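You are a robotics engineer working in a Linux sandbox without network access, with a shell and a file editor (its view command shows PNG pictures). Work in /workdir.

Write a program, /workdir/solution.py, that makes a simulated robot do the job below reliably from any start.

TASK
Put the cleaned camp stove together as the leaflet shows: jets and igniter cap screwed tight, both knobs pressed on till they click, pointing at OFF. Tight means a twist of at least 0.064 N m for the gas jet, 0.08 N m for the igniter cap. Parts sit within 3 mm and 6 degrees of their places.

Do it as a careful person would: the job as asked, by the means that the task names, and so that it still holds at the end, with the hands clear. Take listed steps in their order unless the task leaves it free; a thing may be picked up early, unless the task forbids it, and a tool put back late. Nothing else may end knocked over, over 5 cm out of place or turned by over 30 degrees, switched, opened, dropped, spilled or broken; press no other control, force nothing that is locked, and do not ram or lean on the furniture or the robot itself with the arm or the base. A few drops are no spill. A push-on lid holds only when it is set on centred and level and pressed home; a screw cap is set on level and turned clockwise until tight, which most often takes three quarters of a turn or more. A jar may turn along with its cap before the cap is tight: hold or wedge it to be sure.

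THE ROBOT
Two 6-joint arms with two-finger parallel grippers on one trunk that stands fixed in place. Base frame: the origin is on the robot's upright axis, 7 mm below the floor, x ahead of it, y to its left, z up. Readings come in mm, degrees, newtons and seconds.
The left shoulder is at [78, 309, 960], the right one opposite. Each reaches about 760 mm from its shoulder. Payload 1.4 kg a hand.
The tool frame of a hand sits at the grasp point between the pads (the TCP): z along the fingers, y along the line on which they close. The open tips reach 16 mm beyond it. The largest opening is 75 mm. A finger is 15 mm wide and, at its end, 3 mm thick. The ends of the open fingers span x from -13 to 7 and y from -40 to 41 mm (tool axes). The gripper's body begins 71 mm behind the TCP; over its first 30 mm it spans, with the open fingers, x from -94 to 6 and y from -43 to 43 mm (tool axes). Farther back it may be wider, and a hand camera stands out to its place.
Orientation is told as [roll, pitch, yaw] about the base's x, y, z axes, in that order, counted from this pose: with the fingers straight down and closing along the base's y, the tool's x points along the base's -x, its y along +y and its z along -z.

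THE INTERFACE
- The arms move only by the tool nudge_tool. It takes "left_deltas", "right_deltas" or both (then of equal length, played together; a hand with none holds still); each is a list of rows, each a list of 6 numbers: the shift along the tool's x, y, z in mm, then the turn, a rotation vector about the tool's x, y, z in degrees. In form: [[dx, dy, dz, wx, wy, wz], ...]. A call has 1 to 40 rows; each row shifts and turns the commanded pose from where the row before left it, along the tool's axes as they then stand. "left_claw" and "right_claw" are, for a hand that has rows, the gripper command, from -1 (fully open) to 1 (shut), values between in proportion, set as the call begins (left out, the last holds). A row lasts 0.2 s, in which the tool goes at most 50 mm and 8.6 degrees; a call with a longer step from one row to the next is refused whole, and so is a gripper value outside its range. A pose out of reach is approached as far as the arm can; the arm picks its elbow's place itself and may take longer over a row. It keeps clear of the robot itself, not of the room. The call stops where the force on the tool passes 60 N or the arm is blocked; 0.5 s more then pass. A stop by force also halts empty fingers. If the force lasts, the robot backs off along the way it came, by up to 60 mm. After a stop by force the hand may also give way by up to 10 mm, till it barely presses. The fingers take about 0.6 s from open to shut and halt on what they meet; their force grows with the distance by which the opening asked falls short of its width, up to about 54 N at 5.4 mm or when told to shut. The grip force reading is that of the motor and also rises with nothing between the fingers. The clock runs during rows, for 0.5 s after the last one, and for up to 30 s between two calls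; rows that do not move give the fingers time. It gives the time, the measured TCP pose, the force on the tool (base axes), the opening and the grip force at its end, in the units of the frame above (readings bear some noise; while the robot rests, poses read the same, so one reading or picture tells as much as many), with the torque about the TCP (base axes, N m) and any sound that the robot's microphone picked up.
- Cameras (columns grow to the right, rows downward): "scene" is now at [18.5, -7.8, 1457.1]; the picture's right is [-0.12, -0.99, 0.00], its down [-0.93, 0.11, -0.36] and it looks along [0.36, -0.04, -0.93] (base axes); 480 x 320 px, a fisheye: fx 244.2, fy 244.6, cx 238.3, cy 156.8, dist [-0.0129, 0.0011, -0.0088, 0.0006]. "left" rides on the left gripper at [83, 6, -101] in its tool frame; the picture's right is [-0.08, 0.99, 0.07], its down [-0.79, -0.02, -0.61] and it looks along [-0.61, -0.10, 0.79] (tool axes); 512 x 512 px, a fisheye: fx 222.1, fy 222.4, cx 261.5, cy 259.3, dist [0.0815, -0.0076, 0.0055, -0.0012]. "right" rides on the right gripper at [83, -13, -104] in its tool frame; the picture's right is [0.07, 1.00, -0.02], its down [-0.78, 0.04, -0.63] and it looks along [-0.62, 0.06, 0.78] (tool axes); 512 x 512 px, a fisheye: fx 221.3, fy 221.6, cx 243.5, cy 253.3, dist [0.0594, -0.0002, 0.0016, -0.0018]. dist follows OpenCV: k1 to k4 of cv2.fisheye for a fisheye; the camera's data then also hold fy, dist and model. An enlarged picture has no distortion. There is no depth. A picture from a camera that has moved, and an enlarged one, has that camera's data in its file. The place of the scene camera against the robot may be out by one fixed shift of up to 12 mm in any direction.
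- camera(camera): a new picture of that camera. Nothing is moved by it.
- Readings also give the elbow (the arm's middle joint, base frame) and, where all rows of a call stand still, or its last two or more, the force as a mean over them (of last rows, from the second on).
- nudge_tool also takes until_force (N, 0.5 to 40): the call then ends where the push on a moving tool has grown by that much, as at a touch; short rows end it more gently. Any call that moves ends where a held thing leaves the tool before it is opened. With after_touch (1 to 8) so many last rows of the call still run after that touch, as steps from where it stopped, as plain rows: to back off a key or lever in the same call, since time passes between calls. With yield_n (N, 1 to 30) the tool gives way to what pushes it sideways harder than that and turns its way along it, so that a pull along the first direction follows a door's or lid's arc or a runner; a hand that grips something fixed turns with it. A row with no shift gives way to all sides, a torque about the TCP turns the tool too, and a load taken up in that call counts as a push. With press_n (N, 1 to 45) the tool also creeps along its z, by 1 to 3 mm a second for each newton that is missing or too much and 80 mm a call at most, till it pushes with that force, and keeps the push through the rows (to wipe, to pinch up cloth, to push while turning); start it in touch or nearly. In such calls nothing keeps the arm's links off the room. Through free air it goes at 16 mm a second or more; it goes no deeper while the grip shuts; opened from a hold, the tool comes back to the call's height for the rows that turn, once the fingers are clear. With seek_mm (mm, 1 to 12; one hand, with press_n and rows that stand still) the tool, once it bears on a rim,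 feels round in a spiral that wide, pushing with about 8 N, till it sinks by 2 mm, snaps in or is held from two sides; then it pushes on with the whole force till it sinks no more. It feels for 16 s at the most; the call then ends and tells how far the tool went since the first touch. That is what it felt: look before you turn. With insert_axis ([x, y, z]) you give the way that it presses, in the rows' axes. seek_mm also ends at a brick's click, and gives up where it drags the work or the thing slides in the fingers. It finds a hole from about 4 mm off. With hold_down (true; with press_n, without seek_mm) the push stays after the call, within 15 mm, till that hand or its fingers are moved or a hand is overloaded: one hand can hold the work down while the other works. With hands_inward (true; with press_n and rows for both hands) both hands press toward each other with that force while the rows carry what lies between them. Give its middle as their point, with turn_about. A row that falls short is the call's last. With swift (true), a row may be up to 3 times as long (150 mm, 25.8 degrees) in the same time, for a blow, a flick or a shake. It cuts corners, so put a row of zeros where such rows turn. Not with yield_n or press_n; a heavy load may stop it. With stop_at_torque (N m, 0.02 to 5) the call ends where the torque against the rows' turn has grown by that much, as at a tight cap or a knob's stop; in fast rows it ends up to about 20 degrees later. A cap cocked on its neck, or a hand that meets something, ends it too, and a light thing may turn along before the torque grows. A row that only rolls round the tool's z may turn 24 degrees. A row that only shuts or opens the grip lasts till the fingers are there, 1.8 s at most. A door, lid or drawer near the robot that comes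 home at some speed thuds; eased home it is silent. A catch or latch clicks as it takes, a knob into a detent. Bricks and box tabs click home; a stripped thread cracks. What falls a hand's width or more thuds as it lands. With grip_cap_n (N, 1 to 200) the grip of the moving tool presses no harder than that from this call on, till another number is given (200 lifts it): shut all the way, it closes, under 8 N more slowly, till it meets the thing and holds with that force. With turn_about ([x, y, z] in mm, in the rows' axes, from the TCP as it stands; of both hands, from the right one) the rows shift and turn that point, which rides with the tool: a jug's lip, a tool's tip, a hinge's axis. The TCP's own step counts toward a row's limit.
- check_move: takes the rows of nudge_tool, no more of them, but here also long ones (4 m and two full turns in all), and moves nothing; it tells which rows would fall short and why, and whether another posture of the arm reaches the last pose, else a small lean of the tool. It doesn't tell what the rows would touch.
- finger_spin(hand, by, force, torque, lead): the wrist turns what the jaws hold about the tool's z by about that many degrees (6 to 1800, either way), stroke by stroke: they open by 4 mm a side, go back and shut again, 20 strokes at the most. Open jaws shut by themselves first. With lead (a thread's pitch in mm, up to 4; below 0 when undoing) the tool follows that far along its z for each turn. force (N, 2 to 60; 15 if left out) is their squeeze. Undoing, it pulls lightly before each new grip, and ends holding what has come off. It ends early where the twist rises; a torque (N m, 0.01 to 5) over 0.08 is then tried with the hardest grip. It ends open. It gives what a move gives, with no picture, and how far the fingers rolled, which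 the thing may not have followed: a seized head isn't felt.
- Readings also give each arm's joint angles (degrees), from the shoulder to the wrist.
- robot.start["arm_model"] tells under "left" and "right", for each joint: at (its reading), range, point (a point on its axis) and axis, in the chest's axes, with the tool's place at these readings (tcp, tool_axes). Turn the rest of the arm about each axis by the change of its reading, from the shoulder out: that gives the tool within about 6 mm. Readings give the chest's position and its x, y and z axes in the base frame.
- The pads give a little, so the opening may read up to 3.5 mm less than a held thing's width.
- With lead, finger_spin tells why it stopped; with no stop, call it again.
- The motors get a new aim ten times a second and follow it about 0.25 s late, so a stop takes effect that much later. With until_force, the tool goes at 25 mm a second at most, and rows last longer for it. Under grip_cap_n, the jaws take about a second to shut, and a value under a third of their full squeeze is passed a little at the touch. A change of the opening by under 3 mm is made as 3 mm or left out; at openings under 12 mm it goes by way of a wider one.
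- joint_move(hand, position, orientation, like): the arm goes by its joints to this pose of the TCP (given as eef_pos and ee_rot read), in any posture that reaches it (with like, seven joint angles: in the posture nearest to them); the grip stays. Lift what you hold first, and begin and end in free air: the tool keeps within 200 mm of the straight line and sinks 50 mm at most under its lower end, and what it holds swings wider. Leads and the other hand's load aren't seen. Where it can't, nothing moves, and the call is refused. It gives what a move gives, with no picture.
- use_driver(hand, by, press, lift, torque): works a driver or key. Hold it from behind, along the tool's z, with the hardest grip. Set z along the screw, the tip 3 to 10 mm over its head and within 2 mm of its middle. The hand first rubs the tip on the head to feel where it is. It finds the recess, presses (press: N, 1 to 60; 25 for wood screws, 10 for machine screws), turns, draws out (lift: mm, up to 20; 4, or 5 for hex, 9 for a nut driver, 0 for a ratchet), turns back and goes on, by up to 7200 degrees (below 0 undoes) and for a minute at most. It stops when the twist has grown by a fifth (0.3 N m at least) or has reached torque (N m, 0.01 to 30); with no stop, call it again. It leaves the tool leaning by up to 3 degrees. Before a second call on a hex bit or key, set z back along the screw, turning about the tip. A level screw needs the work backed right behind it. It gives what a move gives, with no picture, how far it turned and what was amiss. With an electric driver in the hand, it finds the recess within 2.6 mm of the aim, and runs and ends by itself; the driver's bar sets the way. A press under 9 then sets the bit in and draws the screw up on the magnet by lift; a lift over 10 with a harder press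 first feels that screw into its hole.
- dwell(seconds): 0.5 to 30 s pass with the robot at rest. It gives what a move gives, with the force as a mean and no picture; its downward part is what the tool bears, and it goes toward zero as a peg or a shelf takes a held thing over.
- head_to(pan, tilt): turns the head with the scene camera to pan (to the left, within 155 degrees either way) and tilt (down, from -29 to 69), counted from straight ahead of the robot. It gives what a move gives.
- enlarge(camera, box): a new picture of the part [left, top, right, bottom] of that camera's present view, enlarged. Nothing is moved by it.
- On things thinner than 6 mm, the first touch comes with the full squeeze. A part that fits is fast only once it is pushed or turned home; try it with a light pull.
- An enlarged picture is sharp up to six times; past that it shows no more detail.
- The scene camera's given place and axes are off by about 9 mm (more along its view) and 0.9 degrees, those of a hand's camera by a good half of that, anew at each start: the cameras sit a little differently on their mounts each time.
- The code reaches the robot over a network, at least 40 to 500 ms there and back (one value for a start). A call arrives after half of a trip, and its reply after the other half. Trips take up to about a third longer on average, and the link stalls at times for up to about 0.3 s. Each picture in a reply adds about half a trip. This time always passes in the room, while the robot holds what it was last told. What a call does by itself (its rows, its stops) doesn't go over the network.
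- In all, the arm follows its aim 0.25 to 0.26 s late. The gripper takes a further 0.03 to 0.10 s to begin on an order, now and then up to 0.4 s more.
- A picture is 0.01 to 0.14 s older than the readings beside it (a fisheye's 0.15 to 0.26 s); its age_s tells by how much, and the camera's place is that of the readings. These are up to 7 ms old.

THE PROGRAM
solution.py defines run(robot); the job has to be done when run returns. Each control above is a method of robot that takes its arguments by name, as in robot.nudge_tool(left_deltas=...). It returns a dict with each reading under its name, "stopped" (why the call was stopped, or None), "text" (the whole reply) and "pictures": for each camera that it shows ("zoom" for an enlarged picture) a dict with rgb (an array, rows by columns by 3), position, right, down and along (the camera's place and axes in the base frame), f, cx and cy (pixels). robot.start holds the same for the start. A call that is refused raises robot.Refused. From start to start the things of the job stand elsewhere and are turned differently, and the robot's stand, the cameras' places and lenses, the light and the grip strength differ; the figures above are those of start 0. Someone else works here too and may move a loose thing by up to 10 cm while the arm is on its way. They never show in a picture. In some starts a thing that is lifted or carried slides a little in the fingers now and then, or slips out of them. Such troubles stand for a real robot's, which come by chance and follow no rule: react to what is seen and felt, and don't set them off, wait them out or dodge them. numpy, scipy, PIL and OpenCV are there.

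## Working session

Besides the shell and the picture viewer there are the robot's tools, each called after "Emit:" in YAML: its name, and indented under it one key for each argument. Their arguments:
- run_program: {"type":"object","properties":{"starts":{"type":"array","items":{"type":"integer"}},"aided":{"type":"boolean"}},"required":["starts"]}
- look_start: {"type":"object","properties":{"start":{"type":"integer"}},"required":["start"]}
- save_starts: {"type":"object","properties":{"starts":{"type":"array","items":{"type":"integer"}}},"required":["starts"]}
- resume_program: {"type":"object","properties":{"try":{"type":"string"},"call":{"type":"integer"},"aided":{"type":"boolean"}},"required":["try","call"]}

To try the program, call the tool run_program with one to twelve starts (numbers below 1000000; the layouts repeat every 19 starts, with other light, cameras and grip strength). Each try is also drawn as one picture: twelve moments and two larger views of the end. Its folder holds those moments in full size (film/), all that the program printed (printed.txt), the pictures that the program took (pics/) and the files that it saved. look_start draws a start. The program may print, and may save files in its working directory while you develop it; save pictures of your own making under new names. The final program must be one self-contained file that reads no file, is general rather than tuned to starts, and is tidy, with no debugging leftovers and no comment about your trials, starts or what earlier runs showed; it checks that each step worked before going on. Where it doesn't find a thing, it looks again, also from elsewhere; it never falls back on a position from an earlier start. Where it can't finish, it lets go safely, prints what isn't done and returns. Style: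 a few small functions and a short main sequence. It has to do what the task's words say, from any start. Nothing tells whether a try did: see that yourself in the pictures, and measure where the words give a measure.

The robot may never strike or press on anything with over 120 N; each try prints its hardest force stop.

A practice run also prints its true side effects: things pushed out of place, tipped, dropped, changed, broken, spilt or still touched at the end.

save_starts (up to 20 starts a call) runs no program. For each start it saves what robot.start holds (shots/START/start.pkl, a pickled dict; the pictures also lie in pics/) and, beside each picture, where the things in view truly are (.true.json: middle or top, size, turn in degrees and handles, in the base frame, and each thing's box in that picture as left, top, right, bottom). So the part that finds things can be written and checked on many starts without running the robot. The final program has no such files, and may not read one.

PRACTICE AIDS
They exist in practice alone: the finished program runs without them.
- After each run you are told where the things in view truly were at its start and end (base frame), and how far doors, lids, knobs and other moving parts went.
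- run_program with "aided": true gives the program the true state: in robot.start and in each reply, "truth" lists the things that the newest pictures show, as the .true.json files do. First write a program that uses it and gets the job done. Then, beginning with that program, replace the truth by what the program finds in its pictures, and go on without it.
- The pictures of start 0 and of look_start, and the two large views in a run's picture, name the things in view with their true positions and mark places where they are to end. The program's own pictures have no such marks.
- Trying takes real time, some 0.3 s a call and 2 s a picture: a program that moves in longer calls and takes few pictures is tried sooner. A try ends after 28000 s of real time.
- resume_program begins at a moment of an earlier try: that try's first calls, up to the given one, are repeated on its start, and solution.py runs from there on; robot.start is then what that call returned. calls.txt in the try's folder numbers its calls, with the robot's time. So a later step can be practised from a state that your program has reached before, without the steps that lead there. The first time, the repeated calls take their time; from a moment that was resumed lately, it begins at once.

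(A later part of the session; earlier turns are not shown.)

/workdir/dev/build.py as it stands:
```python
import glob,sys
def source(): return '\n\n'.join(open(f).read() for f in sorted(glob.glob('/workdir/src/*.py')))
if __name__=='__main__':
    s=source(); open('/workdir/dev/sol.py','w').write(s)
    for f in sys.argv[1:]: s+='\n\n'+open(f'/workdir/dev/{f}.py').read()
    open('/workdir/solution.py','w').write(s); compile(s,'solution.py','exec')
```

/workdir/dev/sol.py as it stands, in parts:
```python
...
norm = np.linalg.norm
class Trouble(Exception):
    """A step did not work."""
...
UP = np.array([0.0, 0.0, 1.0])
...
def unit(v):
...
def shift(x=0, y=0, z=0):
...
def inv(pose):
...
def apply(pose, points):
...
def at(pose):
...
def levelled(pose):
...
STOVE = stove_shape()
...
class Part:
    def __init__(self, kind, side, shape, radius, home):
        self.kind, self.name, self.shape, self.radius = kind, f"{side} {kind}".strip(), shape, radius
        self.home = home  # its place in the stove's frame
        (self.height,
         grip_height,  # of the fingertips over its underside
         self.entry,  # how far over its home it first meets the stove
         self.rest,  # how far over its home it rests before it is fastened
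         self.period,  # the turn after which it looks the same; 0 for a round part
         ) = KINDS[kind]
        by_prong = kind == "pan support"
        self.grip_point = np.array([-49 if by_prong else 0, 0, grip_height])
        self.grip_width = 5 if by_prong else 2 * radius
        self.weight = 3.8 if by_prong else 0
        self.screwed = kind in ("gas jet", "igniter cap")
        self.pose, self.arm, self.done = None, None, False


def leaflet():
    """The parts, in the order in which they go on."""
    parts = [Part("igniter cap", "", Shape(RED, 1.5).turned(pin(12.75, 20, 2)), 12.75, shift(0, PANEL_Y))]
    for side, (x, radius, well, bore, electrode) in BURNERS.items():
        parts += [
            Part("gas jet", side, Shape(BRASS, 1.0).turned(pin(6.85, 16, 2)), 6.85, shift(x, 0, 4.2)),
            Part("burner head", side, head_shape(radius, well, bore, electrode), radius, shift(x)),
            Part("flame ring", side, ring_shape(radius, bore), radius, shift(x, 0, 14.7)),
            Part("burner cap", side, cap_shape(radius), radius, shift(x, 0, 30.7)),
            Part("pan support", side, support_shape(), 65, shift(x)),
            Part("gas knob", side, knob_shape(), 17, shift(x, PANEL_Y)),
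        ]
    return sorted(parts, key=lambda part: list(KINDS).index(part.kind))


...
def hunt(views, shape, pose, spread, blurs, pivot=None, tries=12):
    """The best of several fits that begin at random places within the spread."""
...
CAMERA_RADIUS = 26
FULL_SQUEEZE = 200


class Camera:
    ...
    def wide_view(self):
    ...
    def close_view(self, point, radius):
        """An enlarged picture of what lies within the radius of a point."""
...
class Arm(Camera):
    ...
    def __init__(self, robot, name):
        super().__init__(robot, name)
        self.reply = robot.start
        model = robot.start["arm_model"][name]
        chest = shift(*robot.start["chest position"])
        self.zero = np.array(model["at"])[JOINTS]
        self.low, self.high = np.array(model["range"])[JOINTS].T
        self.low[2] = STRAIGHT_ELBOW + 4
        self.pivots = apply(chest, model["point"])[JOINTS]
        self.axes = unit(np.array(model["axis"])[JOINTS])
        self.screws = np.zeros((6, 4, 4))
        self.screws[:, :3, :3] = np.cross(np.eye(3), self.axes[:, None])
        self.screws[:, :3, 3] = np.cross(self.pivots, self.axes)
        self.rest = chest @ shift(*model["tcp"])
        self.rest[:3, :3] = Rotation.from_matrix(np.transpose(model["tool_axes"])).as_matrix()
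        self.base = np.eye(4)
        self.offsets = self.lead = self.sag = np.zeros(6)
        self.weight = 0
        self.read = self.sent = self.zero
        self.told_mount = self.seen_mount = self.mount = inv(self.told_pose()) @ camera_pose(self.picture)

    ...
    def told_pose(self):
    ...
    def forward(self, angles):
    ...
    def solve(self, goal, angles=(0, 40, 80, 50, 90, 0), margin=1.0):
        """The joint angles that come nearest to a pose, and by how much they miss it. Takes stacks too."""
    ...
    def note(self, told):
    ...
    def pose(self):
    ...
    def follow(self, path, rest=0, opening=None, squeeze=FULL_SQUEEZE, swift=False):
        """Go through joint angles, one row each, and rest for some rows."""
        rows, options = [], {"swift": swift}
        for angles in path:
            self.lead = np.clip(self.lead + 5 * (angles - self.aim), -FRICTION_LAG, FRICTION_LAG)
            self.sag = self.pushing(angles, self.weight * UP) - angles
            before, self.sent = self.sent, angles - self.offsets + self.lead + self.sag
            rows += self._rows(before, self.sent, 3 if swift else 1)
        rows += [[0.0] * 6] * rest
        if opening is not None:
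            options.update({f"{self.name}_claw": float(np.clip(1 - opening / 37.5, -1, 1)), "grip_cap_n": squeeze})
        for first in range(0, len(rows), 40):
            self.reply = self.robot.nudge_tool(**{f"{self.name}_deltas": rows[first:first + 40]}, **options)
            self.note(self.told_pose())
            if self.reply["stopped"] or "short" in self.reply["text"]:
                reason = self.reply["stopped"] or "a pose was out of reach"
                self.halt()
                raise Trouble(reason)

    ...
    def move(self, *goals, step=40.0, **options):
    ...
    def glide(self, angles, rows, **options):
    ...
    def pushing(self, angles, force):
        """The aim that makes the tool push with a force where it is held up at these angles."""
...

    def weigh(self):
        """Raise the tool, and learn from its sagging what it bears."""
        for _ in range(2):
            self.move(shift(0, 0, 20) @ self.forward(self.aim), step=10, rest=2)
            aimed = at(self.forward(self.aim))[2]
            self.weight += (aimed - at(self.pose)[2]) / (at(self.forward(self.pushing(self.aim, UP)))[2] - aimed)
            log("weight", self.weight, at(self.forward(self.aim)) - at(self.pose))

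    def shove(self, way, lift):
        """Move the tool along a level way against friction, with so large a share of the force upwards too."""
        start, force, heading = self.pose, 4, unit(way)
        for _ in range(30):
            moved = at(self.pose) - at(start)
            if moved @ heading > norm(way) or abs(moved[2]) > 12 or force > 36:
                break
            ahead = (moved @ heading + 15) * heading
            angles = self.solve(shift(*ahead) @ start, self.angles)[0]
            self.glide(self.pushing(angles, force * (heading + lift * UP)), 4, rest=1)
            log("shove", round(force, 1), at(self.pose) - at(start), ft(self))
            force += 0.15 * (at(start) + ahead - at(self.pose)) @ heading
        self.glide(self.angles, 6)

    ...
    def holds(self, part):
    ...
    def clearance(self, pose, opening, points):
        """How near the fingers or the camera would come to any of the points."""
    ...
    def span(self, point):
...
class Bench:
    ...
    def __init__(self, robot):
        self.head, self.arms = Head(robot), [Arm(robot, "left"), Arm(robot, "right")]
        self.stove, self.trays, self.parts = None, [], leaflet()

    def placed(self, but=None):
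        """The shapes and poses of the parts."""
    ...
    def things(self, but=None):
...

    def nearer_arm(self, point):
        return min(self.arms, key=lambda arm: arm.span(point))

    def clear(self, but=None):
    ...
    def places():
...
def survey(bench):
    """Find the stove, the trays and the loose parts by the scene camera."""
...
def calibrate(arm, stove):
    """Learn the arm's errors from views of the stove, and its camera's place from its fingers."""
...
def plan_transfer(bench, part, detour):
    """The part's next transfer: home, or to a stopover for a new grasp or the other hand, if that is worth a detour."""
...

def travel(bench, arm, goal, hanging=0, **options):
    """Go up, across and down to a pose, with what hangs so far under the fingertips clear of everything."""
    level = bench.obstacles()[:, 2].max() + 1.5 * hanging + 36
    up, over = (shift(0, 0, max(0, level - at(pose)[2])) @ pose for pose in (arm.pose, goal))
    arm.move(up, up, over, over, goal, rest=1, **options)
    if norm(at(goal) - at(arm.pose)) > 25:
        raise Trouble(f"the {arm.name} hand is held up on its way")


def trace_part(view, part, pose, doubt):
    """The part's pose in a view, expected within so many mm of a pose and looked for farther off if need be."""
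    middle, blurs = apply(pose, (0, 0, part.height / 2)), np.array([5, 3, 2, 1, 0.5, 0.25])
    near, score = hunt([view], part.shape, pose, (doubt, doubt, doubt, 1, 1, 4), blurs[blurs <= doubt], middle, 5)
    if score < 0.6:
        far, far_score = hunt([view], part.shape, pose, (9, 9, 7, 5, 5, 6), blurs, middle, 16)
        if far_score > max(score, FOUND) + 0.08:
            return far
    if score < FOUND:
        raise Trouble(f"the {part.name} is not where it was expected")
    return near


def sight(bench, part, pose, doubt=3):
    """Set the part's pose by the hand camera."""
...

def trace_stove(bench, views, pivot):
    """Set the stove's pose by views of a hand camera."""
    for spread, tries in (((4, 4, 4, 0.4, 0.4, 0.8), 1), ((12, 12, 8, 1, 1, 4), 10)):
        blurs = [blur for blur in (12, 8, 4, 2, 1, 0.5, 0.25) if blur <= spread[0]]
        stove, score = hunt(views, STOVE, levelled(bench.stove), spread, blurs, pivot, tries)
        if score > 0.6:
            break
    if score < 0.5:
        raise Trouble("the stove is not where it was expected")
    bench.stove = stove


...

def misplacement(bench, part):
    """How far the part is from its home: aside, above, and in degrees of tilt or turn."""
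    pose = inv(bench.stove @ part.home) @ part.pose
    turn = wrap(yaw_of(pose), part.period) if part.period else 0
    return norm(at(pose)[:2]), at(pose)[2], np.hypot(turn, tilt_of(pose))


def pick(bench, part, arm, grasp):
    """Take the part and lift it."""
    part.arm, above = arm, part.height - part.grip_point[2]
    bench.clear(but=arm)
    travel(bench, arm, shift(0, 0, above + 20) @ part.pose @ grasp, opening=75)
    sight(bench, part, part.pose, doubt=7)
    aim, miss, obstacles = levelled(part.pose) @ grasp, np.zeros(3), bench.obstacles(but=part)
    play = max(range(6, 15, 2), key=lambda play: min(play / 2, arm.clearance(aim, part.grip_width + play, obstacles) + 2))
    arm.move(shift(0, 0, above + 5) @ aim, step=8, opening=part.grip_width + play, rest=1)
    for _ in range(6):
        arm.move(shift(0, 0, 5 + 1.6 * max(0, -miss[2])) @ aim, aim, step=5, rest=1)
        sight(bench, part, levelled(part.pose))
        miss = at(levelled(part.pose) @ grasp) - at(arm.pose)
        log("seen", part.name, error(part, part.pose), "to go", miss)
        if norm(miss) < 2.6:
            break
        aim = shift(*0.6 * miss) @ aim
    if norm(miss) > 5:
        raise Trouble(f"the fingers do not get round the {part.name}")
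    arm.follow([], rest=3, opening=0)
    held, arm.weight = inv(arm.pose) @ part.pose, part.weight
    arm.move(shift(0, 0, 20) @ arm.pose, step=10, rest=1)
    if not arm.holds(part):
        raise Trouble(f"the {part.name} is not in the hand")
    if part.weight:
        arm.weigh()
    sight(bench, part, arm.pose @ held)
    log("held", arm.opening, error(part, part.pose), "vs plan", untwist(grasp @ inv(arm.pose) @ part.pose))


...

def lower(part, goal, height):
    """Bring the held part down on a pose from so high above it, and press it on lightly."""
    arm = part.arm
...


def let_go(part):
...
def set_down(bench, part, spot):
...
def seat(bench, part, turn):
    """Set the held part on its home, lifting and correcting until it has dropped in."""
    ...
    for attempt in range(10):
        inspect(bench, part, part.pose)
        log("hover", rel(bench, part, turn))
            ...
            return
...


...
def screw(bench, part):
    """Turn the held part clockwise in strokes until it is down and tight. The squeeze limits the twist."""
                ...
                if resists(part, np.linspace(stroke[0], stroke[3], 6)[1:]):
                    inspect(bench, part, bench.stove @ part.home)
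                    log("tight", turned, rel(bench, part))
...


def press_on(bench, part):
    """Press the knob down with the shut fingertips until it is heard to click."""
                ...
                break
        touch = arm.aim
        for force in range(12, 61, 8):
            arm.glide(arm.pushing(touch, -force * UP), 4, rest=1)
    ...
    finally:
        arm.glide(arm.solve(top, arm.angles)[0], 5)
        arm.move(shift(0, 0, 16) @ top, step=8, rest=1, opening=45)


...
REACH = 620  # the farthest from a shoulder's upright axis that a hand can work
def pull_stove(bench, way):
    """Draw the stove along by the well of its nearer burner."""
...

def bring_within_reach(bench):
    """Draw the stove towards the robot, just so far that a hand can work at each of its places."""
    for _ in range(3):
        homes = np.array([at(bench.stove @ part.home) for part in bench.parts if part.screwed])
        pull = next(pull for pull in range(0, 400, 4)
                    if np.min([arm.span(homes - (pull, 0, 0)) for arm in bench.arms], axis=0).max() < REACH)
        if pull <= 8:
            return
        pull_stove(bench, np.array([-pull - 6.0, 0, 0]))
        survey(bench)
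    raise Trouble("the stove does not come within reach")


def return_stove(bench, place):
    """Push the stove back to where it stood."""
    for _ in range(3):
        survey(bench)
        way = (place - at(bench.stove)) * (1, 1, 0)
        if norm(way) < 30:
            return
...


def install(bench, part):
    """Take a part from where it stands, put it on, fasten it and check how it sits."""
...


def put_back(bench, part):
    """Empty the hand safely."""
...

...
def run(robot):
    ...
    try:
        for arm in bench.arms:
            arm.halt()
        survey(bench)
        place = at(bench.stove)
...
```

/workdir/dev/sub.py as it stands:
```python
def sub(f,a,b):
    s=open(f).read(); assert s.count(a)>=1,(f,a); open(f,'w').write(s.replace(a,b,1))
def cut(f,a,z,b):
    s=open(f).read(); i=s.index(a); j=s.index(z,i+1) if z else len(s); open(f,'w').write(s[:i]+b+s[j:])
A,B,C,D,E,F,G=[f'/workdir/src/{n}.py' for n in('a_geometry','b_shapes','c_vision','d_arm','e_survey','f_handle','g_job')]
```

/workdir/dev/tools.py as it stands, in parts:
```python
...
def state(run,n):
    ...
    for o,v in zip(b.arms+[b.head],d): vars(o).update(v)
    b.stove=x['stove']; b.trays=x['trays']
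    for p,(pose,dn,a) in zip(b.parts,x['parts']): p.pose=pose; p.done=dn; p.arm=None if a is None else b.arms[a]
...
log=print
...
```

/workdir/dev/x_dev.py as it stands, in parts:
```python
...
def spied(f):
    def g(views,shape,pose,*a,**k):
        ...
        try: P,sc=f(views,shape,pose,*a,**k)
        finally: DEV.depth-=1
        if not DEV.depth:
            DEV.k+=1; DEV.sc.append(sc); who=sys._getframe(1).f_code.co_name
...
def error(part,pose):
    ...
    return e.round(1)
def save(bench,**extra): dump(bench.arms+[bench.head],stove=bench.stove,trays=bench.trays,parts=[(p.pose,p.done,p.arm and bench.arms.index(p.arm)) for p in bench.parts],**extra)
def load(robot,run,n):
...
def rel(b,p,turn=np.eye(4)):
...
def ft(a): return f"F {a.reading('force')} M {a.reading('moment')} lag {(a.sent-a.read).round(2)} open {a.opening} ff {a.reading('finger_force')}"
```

```bash
cd /workdir && dev/L | sed 's/  */ /g; s/\[ /[/g; s/ \]/]/g; s/; the commanded.*//'
```

```text
[41 t0] 608.2663379646615 [627.9 -103.01 821.76 0. -40. 20.]
[44 t73] A 16 138 22 [-4. -0. -3.] [0.3 1. 18.4] [0. 8. 3. 11. 0. 0.]
[45 t74] A 20 165 27 [-7. -0. -7.] [-0.9 -0.5 22.2] [0. 9. 5. 13. 0. 0.]
[46 t76] A 24 192 32 [-8. -0. -10.] [0.6 -0.4 24.4] [-0. 10. 6. 15. -0. 0.]
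[47 t77] A 28 217 37 [-10. -1. -15.] [-0.4 -0.9 25.7] [0. 11. 7. 18. -0. 0.]
[48 t79] TEXT nudge_tool stopped in row 4 (right hand): the arm was blocked (hand on something outside)
[49 t80] A 32 stop [1.6 0.7 1.7]
[53 t86] B 16 138 23 [-3. -0. -4.] [-2.1 -1.5 16.7] [0. 8. 3. 12. 0. 0.]
[54 t87] B 20 166 27 [-5. -0. -7.] [-1.3 -1.1 20.9] [0. 9. 5. 13. 0. 0.]
[55 t88] B 24 192 32 [-7. -1. -11.] [-2.1 -1.3 23.8] [0. 10. 7. 15. 0. 0.]
[56 t90] B 28 218 37 [-8. -2. -15.] [2.5 1.5 27.5] [0. 11. 7. 19. 0. 0.]
[57 t91] TEXT nudge_tool stopped in row 3 (right hand): the arm was blocked (hand on something outside)
[58 t92] B 32 stop [5.6 1.9 0.2]
[62 t99] C 16 104 14 [-3. 0. -2.] [-8.1 -3. 17.1] [0. 7. 3. 4. 0. -0.]
[63 t100] C 20 127 17 [-3. 0. -3.] [-7.1 -4.1 21.] [0. 8. 4. 5. 0. 0.]
[64 t102] C 24 150 20 [-4. 0. -4.] [-9.4 -2.8 24.3] [0. 10. 5. 6. 0. -0.]
[65 t103] C 28 164 23 [-7. -1. -12.] [-6.8 -2.2 26.9] [0. 11. 5. 7. 0. 0.]
[66 t104] C 32 185 25 [-7. -2. -14.] [-8.5 -2.4 30.6] [0. 12. 6. 8. 0. 0.]
[67 t106] C 36 206 29 [-9. -2. -15.] [-11.3 -3.2 33.2] [0. 13. 6. 9. -0. -0.]
[68 t107] C 40 227 32 [-9. -2. -17.] [-10.2 -3.6 39.5] [0. 15. 7. 10. -0. 0.]
[69 t109] TEXT nudge_tool stopped in row 4 (right hand): the arm was blocked (hand on something outside)
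[70 t110] C 44 stop [0. 0.2 1.]
[74 t118] TEXT nudge_tool stopped in row 12 (right hand): the arm was blocked (hand on something outside)
[75 t119] D 48 stop [6. 2.4 -0.8]
[79 t128] TEXT nudge_tool stopped in row 12 (right hand): the arm was blocked (hand on something outside)
[80 t129] E 48 stop [0.3 0.1 0.]
```

```bash
cd /workdir && for r in 024_start26 023_start11 023_start7 031_start10; do echo $r; awk '/PLAN.*knob/{f=1} f' runs/$r/log.txt | grep "lowered\|LEFT\|snap" | sed 's/  */ /g; s/\[ /[/g; s/ \]/]/g; s/ sc .*//; s/ M \[.*//' | cut -c1-120; done; grep -h "heard" runs/*/log.txt | sed 's/.*heard/heard/; s/ \/ .*//' | sort | uniq -c
```

```text
024_start26
[392 t674] lowered gap [-0.1 -1. 2.1 0.1 0.1 -0.] true [-0.4 -0.7 1. 0.]
[401 t689] TEXT nudge_tool heard: snap
[401 t689] snap at 28 F [-7.9 -7.7 31.6]
[405 t692] LEFT large gas knob gap [0.4 -0.9 1.1 -0.1 0.1 1.] true [-0.3 0.2 0. 0.]
[420 t713] lowered gap [-0.4 -0.6 2.2 -0.4 0.1 0.1] true [0.1 0.5 1. 0.]
[431 t730] TEXT nudge_tool heard: snap
[431 t730] snap at 36 F [-1.2 1. 34.3]
[435 t734] LEFT small gas knob gap [-0.5 -0.4 0.8 -0.1 0.1 0.1] true [0.1 0.5 0. 0.]
023_start11
023_start7
031_start10
[484 t822] lowered gap [-0.3 0.2 1.2 -0.1 0.3 -0.5] true [-0.5 0.3 1. -1.]
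[494 t838] TEXT nudge_tool heard: snap / stopped in row 5 (right hand): the arm was blocked (hand on something outside);
[524 t873] lowered gap [3.2 -0.9 12.6 0.6 -1. -0.7] true [3.5 0.2 12. -0.]
[530 t879] lowered gap [-3.2 1. 12.2 0.5 0.2 0.4] true [-3.5 1.3 12. -0.]
[536 t888] lowered gap [-0. -0.2 1.7 -0.5 -0.3 0.9] true [-0.5 0.3 1. 1.]
[546 t904] TEXT nudge_tool heard: snap / stopped in row 5 (right hand): the arm was blocked (hand on something outside);
[580 t942] lowered gap [0.2 3.1 12.3 0.7 -1.3 0.2] true [0. 2.7 12. 0.]
[586 t948] lowered gap [-0.3 -1.1 2.2 -0.2 0.2 -0.3] true [-1. -0.3 2. -1.]
[597 t966] TEXT nudge_tool heard: snap / stopped in row 5 (right hand): the arm was blocked (hand on something outside);
[629 t1002] lowered gap [0.5 0.5 10. 1.1 -0.6 -0.3] true [0.1 1.5 10. -0.]
[635 t1008] lowered gap [-0. 1.8 11.1 0. -0.3 -0.1] true [0. 2.5 11. -0.]
[641 t1014] lowered gap [-0.3 -1. 1.9 0. -0. 0.6] true [0.1 0.5 1. 1.]
[652 t1031] TEXT nudge_tool heard: snap / stopped in row 5 (right hand): the arm was blocked (hand on something outside)
      1 heard', 'truth', 'pictures'] , 1.0, 0.0001], [-0.0002, -0.0001, 1.0]]
      1 heard', 'truth', 'pictures'] ], [0.0, 1.0, 0.0], [-0.0003, 0.0, 1.0]]
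      3 heard: pop
      1 heard: pop, thud, thud
     11 heard: snap
      1 heard: thud, thud
      2 heard: thud, thud, thud, thud
```

```bash
cd /workdir
PYTHONPATH=dev python3 - <<'E'
from sub import *
# arm
sub(D,"FULL_SQUEEZE = 200\n","FULL_SQUEEZE = 200\nLONGEST_LEAD = 225  # a command farther beyond the tool counts as a blocked arm\n")
sub(D,"        self.weight = 0\n        self.read","        self.weight, self.heard = 0, \"\"\n        self.read")
sub(D,"            self.note(self.told_pose())\n            if self.reply","            self.note(self.told_pose())\n            self.heard += str(self.reply.get(\"heard\") or \"\")\n            if self.reply")
cut(D,"    def weigh","    def shove",'''    def pressing(self, angles, force):
        """The aim that presses down with a force, slanting outwards where the arm is too soft to do it straight."""
        point = at(self.forward(angles))
        outwards = unit((point - self.pivots[0]) * (1, 1, 0))
        for slant in np.arange(0, 0.55, 0.05):
            aim = self.pushing(angles, force * (slant * outwards - UP))
            if norm(at(self.forward(aim)) - point) < LONGEST_LEAD:
                return aim
        raise Trouble(f"the {self.name} arm can press no harder")

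    def weigh(self):
        """Learn from the tool's sagging what it bears."""
        aimed, firmer = (at(self.forward(aim))[2] for aim in (self.aim, self.pushing(self.aim, UP)))
        self.weight += (aimed - at(self.pose)[2]) / (firmer - aimed)
        log("weight", self.weight, at(self.forward(self.aim)) - at(self.pose))

''')
sub(B,"self.weight = 3.8","self.weight = 3.3")
sub(B,"def leaflet():","def list_parts():")
sub(B,'"""The parts, in the order in which they go on."""','"""The parts, in the leaflet\'s order."""')
sub(E,"self.stove, self.trays, self.parts = None, [], leaflet()","self.stove, self.leaflet, self.trays, self.parts = None, None, [], list_parts()")
sub(E,'''    def nearer_arm(''','''    def headroom(self, points):
        """How far the points stay in front of the leaflet's shelf, which overhangs the table."""
        return -apply(inv(self.leaflet), points)[:, 0].max()

    def nearer_arm(''')
cut(F,"def travel","def trace_part",'''def travel(bench, arm, goal, load=((0, 0, 16),), **options):
    """Go up, across and down to a pose, with the load's points over everything and clear of the leaflet."""
    def aloft(pose, margin):
        points = apply(pose, load)
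        back = min(0, bench.headroom(points) - margin) * bench.leaflet[:3, 0]
        return back, max(0, bench.obstacles()[:, 2].max() + 30 + 4 * arm.weight - points[:, 2].min()) * UP

    back, rise = aloft(arm.pose, 50)
    up, over = shift(*back + rise) @ arm.pose, shift(*np.add(*aloft(goal, 28))) @ goal
    for stage in ([shift(*back + rise / 2) @ arm.pose, up], [over, over, goal, goal]):
        arm.move(*stage, **options)
        if norm(at(stage[-1]) - at(arm.pose)) > 25:
            raise Trouble(f"the {arm.name} hand is held up on its way")


''')
cut(F,"def trace_stove","def misplacement",'''def trace_stove(bench, views, pivot, part=None):
    """Set the stove's pose by views of a hand camera, in which a part may be in the way."""
    def attempt(spread, tries):
        for view in views:
            view.blockers[1:] = bench.placed()
        blurs = [blur for blur in (12, 8, 4, 2, 1, 0.5, 0.25) if blur <= spread[0]]
        return hunt(views, STOVE, levelled(bench.stove), spread, blurs, pivot, tries)

    expected, near, far = bench.stove, (4, 4, 4, 0.4, 0.4, 0.8), (12, 12, 8, 1, 1, 4)
    stove, score = attempt(near, 1)
    if score < 0.6 or norm(at(stove) - at(expected)) > 5:
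        bench.stove, _ = max((stove, score), attempt(far, 10), key=lambda item: item[1])
        stove, score = attempt(near, 3)
    if score < 0.5:
        bench.stove = expected
        raise Trouble("the stove is not where it was expected")
    bench.stove = stove


def inspect(bench, part, at_home=False):
    """Set the poses of the stove and of a part over it from the same pictures."""
    if at_home:
        part.pose = bench.stove @ part.home
    middle = apply(part.pose, (0, 0, part.height / 4))
    views = [part.arm.wide_view(), part.arm.close_view(middle, 1.3 * part.radius + 24)]
    trace_stove(bench, views, middle)
    views[1].blockers[1:] = bench.things(but=part)
    part.pose = trace_part(views[1], part, bench.stove @ part.home if at_home else part.pose, 3)


''')
sub(F,'''def trace_stove(bench, views, pivot, part=None):
    """Set the stove's pose by views of a hand camera, in which a part may be in the way."""''','''def trace_stove(bench, views, pivot):
    """Set the stove's pose by views of a hand camera."""''')
cut(F,"def pick(","def lower",'''def grip(bench, part, arm, grasp):
    """Bring the fingers round the part and shut them."""
    part.arm, above = arm, part.height - part.grip_point[2]
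    bench.clear(but=arm)
    travel(bench, arm, shift(0, 0, above + 20) @ part.pose @ grasp, opening=75)
    sight(bench, part, part.pose, doubt=7)
    aim, miss, obstacles = levelled(part.pose) @ grasp, np.zeros(3), bench.obstacles(but=part)
    opening = max(part.grip_width + np.arange(6, 15, 2),
                  key=lambda width: min((width - part.grip_width) / 2, arm.clearance(aim, width, obstacles) + 2))
    arm.move(shift(0, 0, above + 5) @ aim, step=8, opening=opening, rest=1)
    for _ in range(6):
        arm.move(shift(0, 0, 5 + 1.6 * max(0, -miss[2])) @ aim, aim, step=5, rest=1)
        sight(bench, part, levelled(part.pose))
        miss = at(levelled(part.pose) @ grasp) - at(arm.pose)
        log("seen", part.name, error(part, part.pose), "to go", miss)
        if norm(miss) < 2.6:
            break
        aim = shift(*0.6 * miss) @ aim
    if norm(miss) > 5:
        raise Trouble(f"the fingers do not get round the {part.name}")
    arm.follow([], rest=3, opening=0)


def lift(bench, part):
    """Pull lightly on the gripped part. Tells whether it comes up, or else is fast on the stove already."""
    arm, start = part.arm, part.arm.pose
    arm.weight = part.weight
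    arm.move(shift(0, 0, 30) @ start, step=10, rest=2)
    if not arm.holds(part):
        raise Trouble(f"the {part.name} is not in the hand")
    if part.weight:
        arm.weigh()
    sight(bench, part, arm.pose @ inv(start) @ part.pose)
    log("held", arm.opening, error(part, part.pose), "rose", at(arm.pose) - at(start))
    return part.rest < 0 or misplacement(bench, part)[0] > 15 or norm(at(arm.pose) - at(start)) > 12


def carry(bench, part, goal):
    """Take the held part to a pose."""
    held = inv(part.arm.pose) @ part.pose
    try:
        travel(bench, part.arm, goal @ inv(held), apply(held, part.shape.skin), step=30)
    finally:
        part.pose = part.arm.pose @ held


''')
s=open(F).read()
s=s.replace("inspect(bench, part, part.pose)","inspect(bench, part)").replace("inspect(bench, part, bench.stove @ part.home)","inspect(bench, part, at_home=True)")
open(F,'w').write(s)
cut(F,"        touch = arm.aim\n","    finally:\n        arm.glide",'''        touch, arm.heard = arm.aim, ""
        for force in range(12, 61, 6):
            arm.glide(arm.pressing(touch, force), 3, rest=1)
            if "snap" in arm.heard or "click" in arm.heard:
                log("snap at", force, ft(arm))
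                return
        raise Trouble(f"the {part.name} does not click")
''')
sub(F,"arm.glide(arm.solve(top, arm.angles)[0], 5)","arm.glide(arm.solve(top, arm.angles)[0], 7)")
cut(G,"def bring_within_reach","def return_stove",'''def bring_within_reach(bench):
    """Draw the stove towards the robot, just so far that a hand can work at each of its places."""
    def workable(stove):
        homes = np.array([at(stove @ part.home) for part in bench.parts if part.screwed])
        supports = np.concatenate([apply(stove @ part.home, part.shape.skin) for part in bench.parts])
        return np.min([arm.span(homes) for arm in bench.arms], axis=0).max() < REACH and bench.headroom(supports) > 20

    for _ in range(4):
        for arm in bench.arms:
            calibrate(arm, bench.stove)
        pull = next((pull for pull in range(0, 160, 4) if workable(shift(-pull) @ bench.stove)), 0)
        if pull <= 8:
            return
        pull_stove(bench, np.array([-pull - 6.0, 0, 0]))
        survey(bench)
    raise Trouble("the stove does not come within reach")


''')
cut(G,"def install","def put_back",'''def fetch(bench, part):
    """Bring a part to its home, by way of stopovers if need be, and keep hold of it. Tells whether it was loose."""
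    for detour in (2, 20, np.inf):
        transfer = plan_transfer(bench, part, detour)
        grip(bench, part, transfer.arm, transfer.grasp)
        if not lift(bench, part):
            return False
        if transfer.spot is None:
            seat(bench, part, transfer.turn)
            return True
        set_down(bench, part, transfer.spot @ transfer.turn)


def install(bench, part):
    """Put a part on, fasten it and check how it sits."""
    loose = fetch(bench, part)
    if part.screwed:
        screw(bench, part)
    let_go(part)
    inspect(bench, part, at_home=True)
    if part.kind == "gas knob" and loose and misplacement(bench, part)[2] < 4:
        press_on(bench, part)
        inspect(bench, part, at_home=True)
    aside, above, askew = misplacement(bench, part)
    log("LEFT", part.name, rel(bench, part))
    if np.hypot(aside, max(above, 0)) > 2.6 or askew >= 4:
        raise Trouble(f"the {part.name} sits badly")


''')
sub(G,'''        for arm in bench.arms:
            calibrate(arm, bench.stove)
        bring_within_reach''','''        bring_within_reach''')
sub('/workdir/dev/x_dev.py',"trays=bench.trays,","trays=bench.trays,leaflet=bench.leaflet,")
sub('/workdir/dev/x_dev.py',"b.trays=x['trays']","b.trays=x['trays']; b.leaflet=x.get('leaflet')")
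sub('/workdir/dev/tools.py',"b.trays=x['trays']","b.trays=x['trays']; b.leaflet=x.get('leaflet')")
E
grep -n "blockers" src/*.py | cut -c1-160
```

```text
src/c_vision.py:6:    def __init__(self, picture, pose, blockers=()):
src/c_vision.py:7:        self.pose, self.blockers = pose, list(blockers)
src/c_vision.py:33:        for shape, pose in self.blockers:
src/e_survey.py:59:                view.blockers = [(part.shape, pose @ part.home) for part in bench.parts if part.done]
src/e_survey.py:115:        view.blockers = bench.things(but=part)
src/e_survey.py:188:        view.pose, view.blockers = told_mount, []
src/f_handle.py:143:    view.blockers += bench.things(but=part)
src/f_handle.py:151:            view.blockers[1:] = bench.placed()
src/f_handle.py:173:    views[1].blockers[1:] = bench.things(but=part)
```

```bash
cd /workdir && wc -l src/*.py && python3 dev/build.py x_dev x_a && python3 -m py_compile solution.py && cat src/a_geometry.py src/b_shapes.py
```

```text
   95 src/a_geometry.py
  256 src/b_shapes.py
  175 src/c_vision.py
  264 src/d_arm.py
  211 src/e_survey.py
  351 src/f_handle.py
  135 src/g_job.py
 1487 total
"""Put the camp stove together in the order of its leaflet.

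The scene camera finds the stove and the parts. Each hand camera then fits
known outlines to its pictures, first to calibrate the soft arm against the
stove, then to guide each part into its place. Lengths are in mm, angles in
degrees, and a pose is a 4 x 4 matrix in the base frame.
"""
from contextlib import suppress
from dataclasses import dataclass
from functools import cached_property, lru_cache
from itertools import accumulate, product

import cv2
import numpy as np
from scipy.optimize import least_squares
from scipy.spatial import ConvexHull, KDTree
from scipy.spatial.transform import Rotation

RANDOM = np.random.default_rng(0)
norm = np.linalg.norm


class Trouble(Exception):
    """A step did not work."""


# ---------------------------------------------------------------- geometry

UP = np.array([0.0, 0.0, 1.0])
FINGERS_DOWN = np.diag([-1.0, 1.0, -1.0, 1.0])


def unit(v):
    return v / np.maximum(norm(v, axis=-1, keepdims=True), 1e-12)


def wrap(angle, period=360):
    return (angle + period / 2) % period - period / 2


def shift(x=0, y=0, z=0):
    pose = np.eye(4)
    pose[:3, 3] = x, y, z
    return pose


def twist(six):
    """The pose, or poses, for a shift followed by a rotation vector."""
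    six = np.array(six, float)
    pose = np.zeros(six.shape[:-1] + (4, 4))
    pose[..., :3, :3] = Rotation.from_rotvec(six[..., 3:], degrees=True).as_matrix()
    pose[..., :3, 3] = six[..., :3]
    pose[..., 3, 3] = 1
    return pose


def untwist(pose):
    return np.r_[pose[:3, 3], Rotation.from_matrix(pose[:3, :3]).as_rotvec(degrees=True)]


def spin(yaw):
    return twist([0, 0, 0, 0, 0, yaw])


def inv(pose):
    return np.linalg.inv(pose)


def apply(pose, points):
    return np.asarray(points) @ pose[:3, :3].T + pose[:3, 3]


def at(pose):
    return pose[..., :3, 3]


def about(point, motion):
    """The motion carried out about a point instead of the origin."""
    return shift(*point) @ motion @ shift(*-point)


def bearing(v):
    return np.degrees(np.arctan2(v[1], v[0]))


def yaw_of(pose):
    return bearing(pose[:, 0])


def tilt_of(pose):
    return np.degrees(np.arccos(np.clip(pose[..., 2, 2], -1, 1)))


def levelled(pose):
    return shift(*at(pose)) @ spin(yaw_of(pose))
# ------------------------------------------------------------------ shapes

# Weights on log RGB that give more on a thing than beside it. Pale things are told by their edges alone.
BLACK, BRASS, PALE = (-0.7, -0.7, -0.7), (2.0, 2.0, -4.0), None
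RED, GREEN = (2.5, -2.5, 0.0), (-4.0, 5.0, -1.0)


class Shape:
    """A rigid thing as a camera sees it: edges to look for, solids that hide them.

    An edge sample is a point, a direction and a radius. With a radius the edge
    is round, and its outline lies that far beside the point.
    """

    def __init__(self, tint, pitch=2.0):
        self.tint, self.pitch = tint, pitch
        self.edges = np.zeros((0, 7))
        self.solids = []

    def _add(self, points, direction, radius=0):
        for side in {radius, -radius}:
            rows = np.c_[points, np.broadcast_to(direction, points.shape), np.full(len(points), side)]
            self.edges = np.r_[self.edges, rows]

    def _spaced(self, length, least):
        count = max(least, int(length / self.pitch))
        return (np.arange(count) + 0.5) / count

    def line(self, a, b, radius=0):
        step = np.subtract(b, a)
        self._add(a + np.outer(self._spaced(norm(step), 2), step), unit(step), radius)

    def loop(self, corners, radius=0):
        for a, b in zip(corners, np.roll(corners, -1, axis=0)):
            self.line(a, b, radius)
        return self

    def solid(self, corners, section=None):
        planes = np.unique(ConvexHull(corners).equations.round(5), axis=0)
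        self.solids.append((planes, section))

    def prism(self, low, high):
        """A convex body between two loops of corners."""
        self.loop(low)
        self.loop(high)
        for a, b in zip(low, high):
            self.line(a, b)
        self.solid(np.r_[low, high])
        return self

    def block(self, low, high, radius=0, yaw=0):
        """A box between two corners, with edges rounded by the radius."""
        (x0, y0, z0), (x1, y1, z1) = np.add(low, radius), np.subtract(high, radius)
        low, high = (apply(spin(yaw), [(x0, y0, z), (x1, y0, z), (x1, y1, z), (x0, y1, z)]) for z in (z0, z1))
        self.loop(low, radius)
        self.loop(high, radius)
        for a, b in zip(low, high):
            self.line(a, b, radius)
        ball = radius * unit(np.array(list(product((-1, 0, 1), repeat=3))))
        self.solid((np.r_[low, high][:, None] + ball).reshape(-1, 3))
        return self

    def turned(self, profile, x=0, y=0):
        """An upright body of revolution with a section of (radius, height) corners."""
        for r, z in profile:
            if r:
                a = 2 * np.pi * self._spaced(2 * np.pi * r, 10)
                self._add(np.c_[x + r * np.cos(a), y + r * np.sin(a), z + 0 * a], np.c_[-np.sin(a), np.cos(a), 0 * a])
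        for (r0, z0), (r1, z1) in zip(profile, profile[1:]):
            if r0 == r1 and z1 > z0:
                self.line((x, y, z0), (x, y, z1), r0)
        (_, z0), (r, z1) = np.min(profile, axis=0), np.max(profile, axis=0)
        section = np.zeros((int(20 * (z1 - z0)) + 2, int(30 * r)), np.uint8)
        cv2.fillPoly(section, [np.int32(np.round(20 * np.subtract(profile, (0, z0))))], 1)
        section = cv2.erode(section, np.ones((5, 5))) > 0
        self.solid(list(product((x - r, x + r), (y - r, y + r), (z0, z1))), (section, (x, y, z0)))
        return self

    def hides(self, points, eye, behind=0.0):
        """Which lines of sight meet a solid, from so far behind their point on."""
        length, way = norm(eye - points, axis=1), unit(eye - points)
        hidden = np.zeros(len(points), bool)
        for planes, section in self.solids:
            rate = way @ planes[:, :3].T + 1e-9
            cross = -(points @ planes[:, :3].T + planes[:, 3] + 0.1) / rate
            enter = np.maximum(np.where(rate < 0, cross, -np.inf).max(axis=1), -behind)
            leave = np.minimum(np.where(rate > 0, cross, np.inf).min(axis=1), length)
            met = np.flatnonzero(enter < leave)
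            if section:
                table, foot = section
                steps = np.linspace(enter[met], leave[met], 24)
                x, y, z = (20 * (points[met] - foot + steps[..., None] * way[met])).T
                met = met[table[z.astype(int), np.hypot(x, y).astype(int)].any(axis=1)]
            hidden[met] = True
        return hidden

    def outline(self, eye):
        """Points and directions of the edges that can be seen from the eye."""
        points, ways, radii = self.edges[:, :3], self.edges[:, 3:6], self.edges[:, 6]
        points = points + radii[:, None] * unit(np.cross(ways, points - eye))
        seen = ~self.hides(points, eye, 2.0 * (radii != 0))
        return points[seen], ways[seen]

    @cached_property
    def skin(self):
        """Points on the surface, to keep clear of."""
        points, ways, radii = self.edges[:, :3], self.edges[:, 3:6], self.edges[:, 6:]
        return np.unique(np.concatenate([points + radii * np.cross(ways, axis) for axis in np.eye(3)]), axis=0)

    @cached_property
    def bounds(self):
        return self.skin.min(axis=0), self.skin.max(axis=0)

    def overlaps(self, points):
        """Whether the box round the points meets the box round the shape."""
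        return (self.bounds[0] < points.max(axis=0)).all() and (points.min(axis=0) < self.bounds[1]).all()

    def distance(self, points):
        """How far the nearest of the points stays outside the solids."""
        return min((points @ planes[:, :3].T + planes[:, 3]).max(axis=1).min() for planes, _ in self.solids)


# The stove's frame lies on its steel plate between the burners: x to the large burner, y to the back.
BURNER_X, PANEL_Y, PEG = 82.0, -106.0, 54.2
TABLE_Z, TRAY_Z, LEAFLET_Z = -50.0, -45.3, 98.0
BURNERS = {  # x, radius of the parts, of the well's bore and of the head's bore, offset of the electrode
    "small": (-BURNER_X, 23.5, 17.5, 12.6, 22.5),
    "large": (BURNER_X, 29.0, 21.5, 16.6, 26.3),
}


def pin(radius, height, chamfer):
    return [(0, 0), (radius, 0), (radius, height - chamfer), (radius - chamfer, height), (0, height)]


def stove_shape():
    stove = Shape(GREEN, 4.0).block((-165, -134.8, -44.5), (165, 72.2, -0.4), 4.0)
    stove.loop([(-158, -72.9, 0), (158, -72.9, 0), (158, 69.2, 0), (-158, 69.2, 0)])
    stove.pitch = 2.5
    for x, _, well, _, electrode in BURNERS.values():
        stove.turned([(well + 3.85, 0), (well + 3.85, 8.1), (well + 1.5, 8.1), (well, 6.6), (well, 0)], x)
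        stove.turned([(0, 0), (5.9, 0), (5.9, 4.2), (2.9, 4.2), (2.9, 10.1), (2, 11), (0, 11)], x)
        stove.turned(pin(2.5, 26, 1.7), x + electrode, electrode)
        stove.turned(pin(3, 11.7, 1), x, PANEL_Y)
        for dx, dy in product((-PEG, PEG), repeat=2):
            stove.turned(pin(4, 9.1, 2.5), x + dx, dy)
    return stove.turned(pin(9, 8.9, 1), 0, PANEL_Y)


def head_shape(radius, well, bore, electrode):
    spigot = well - 0.5
    head = Shape(PALE).turned(
        [(bore, 0), (spigot, 0), (spigot, 8), (radius, 8), (radius, 21), (bore + 1.5, 21), (bore, 19.5)])
    return head.turned([(3.8, 12.5), (9, 12.5), (9, 18), (3.8, 18)], electrode, electrode)


def ring_shape(radius, bore):
    spigot = bore - 0.5
    return Shape(BRASS).turned([(8.2, 0), (spigot, 0), (spigot, 6.3), (radius, 6.3), (radius, 16),
                                (13.2, 16), (13.2, 20.5), (11.7, 22), (8.2, 22)])


def cap_shape(radius):
    return Shape(BLACK).turned([(0, 0), (radius, 0), (radius, 12), (0, 15.5)])


def support_shape():
    support = Shape(BLACK, 3.0)
    for yaw in range(0, 360, 90):
        support.block((59.3, -65, 0), (65, 65, 8), yaw=yaw)
        support.block((56.5, -2.5, 8), (65, 2.5, 41), yaw=yaw)
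        support.block((33.6, -2.5, 40), (65, 2.5, 54), yaw=yaw)
    return support


def tray_walls_shape():
    walls = Shape(PALE, 4.0)
    for yaw, (x, y) in zip(range(0, 360, 90), 2 * [(175, 125), (125, 175)]):
        walls.block((x - 3, -y, 0), (x, y, 14.5), yaw=yaw)
    return walls


ARROW = np.array([(-4, 2, 27), (4, 2, 27), (0, 15, 27)])


def knob_shape():
    knob = Shape(BLACK, 1.5).turned(pin(17, 13, 2)).block((-6, -16, 9), (6, 16, 27), 2.3)
    knob.pitch = 0.7
    knob.loop(ARROW)
    return knob


@lru_cache(None)
def finger_shape(opening):
    """Both fingers in the tool's frame."""
    fingers = Shape(BLACK, 1.5)
    for side in (-1, 1):
        loops = []
        for z, thickness in ((16, 2.6), (-12, 7.1), (-66, 28.6)):
            front, back, y = 7 + 0.023 * (16 - z), -6.9 - 0.7 * (16 - z), opening / 2 + 0.25
            loops.append([(front, side * y, z), (front, side * (y + thickness), z),
                          (back, side * (y + thickness), z), (back, side * y, z)])
        fingers.prism(*loops[:2]).prism(*loops[1:])
    fingers.solid(list(product((-94, 14), (-62, 62), (-130, -66))))
    return fingers


STOVE = stove_shape()
PANEL = Shape(GREEN, 5.0).block((-164, -134, -1), (164, -73, 0))
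LEAFLET = Shape(PALE, 8.0).loop([(0, -219, 0), (0, 219, 0), (124, 219, 280), (124, -219, 280)])
TRAY = Shape(PALE, 6.0).loop([(-175, -125, 14), (175, -125, 14), (175, 125, 14), (-175, 125, 14)])
TRAY_WALLS = tray_walls_shape()


KINDS = {  # in the leaflet's order; see Part for the columns
    "gas jet": (16, 6, 7, 2.4, 0),
    "burner head": (21, 6, 14, -0.5, 360),
    "flame ring": (22, 9, 7, -0.5, 0),
    "burner cap": (15.5, 4, 6, -0.5, 0),
    "pan support": (54, 28, 10, -0.5, 90),
    "igniter cap": (20, 6, 9, 5.4, 0),
    "gas knob": (27, 4, 12, 1.9, 360),
}


class Part:
    def __init__(self, kind, side, shape, radius, home):
        self.kind, self.name, self.shape, self.radius = kind, f"{side} {kind}".strip(), shape, radius
        self.home = home  # its place in the stove's frame
        (self.height,
         grip_height,  # of the fingertips over its underside
         self.entry,  # how far over its home it first meets the stove
         self.rest,  # how far over its home it rests before it is fastened
         self.period,  # the turn after which it looks the same; 0 for a round part
         ) = KINDS[kind]
        by_prong = kind == "pan support"
        self.grip_point = np.array([-49 if by_prong else 0, 0, grip_height])
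        self.grip_width = 5 if by_prong else 2 * radius
        self.weight = 3.3 if by_prong else 0
        self.screwed = kind in ("gas jet", "igniter cap")
        self.pose, self.arm, self.done = None, None, False


def list_parts():
    """The parts, in the leaflet's order."""
    parts = [Part("igniter cap", "", Shape(RED, 1.5).turned(pin(12.75, 20, 2)), 12.75, shift(0, PANEL_Y))]
    for side, (x, radius, well, bore, electrode) in BURNERS.items():
        parts += [
            Part("gas jet", side, Shape(BRASS, 1.0).turned(pin(6.85, 16, 2)), 6.85, shift(x, 0, 4.2)),
            Part("burner head", side, head_shape(radius, well, bore, electrode), radius, shift(x)),
            Part("flame ring", side, ring_shape(radius, bore), radius, shift(x, 0, 14.7)),
            Part("burner cap", side, cap_shape(radius), radius, shift(x, 0, 30.7)),
            Part("pan support", side, support_shape(), 65, shift(x)),
            Part("gas knob", side, knob_shape(), 17, shift(x, PANEL_Y)),
        ]
    return sorted(parts, key=lambda part: list(KINDS).index(part.kind))
```

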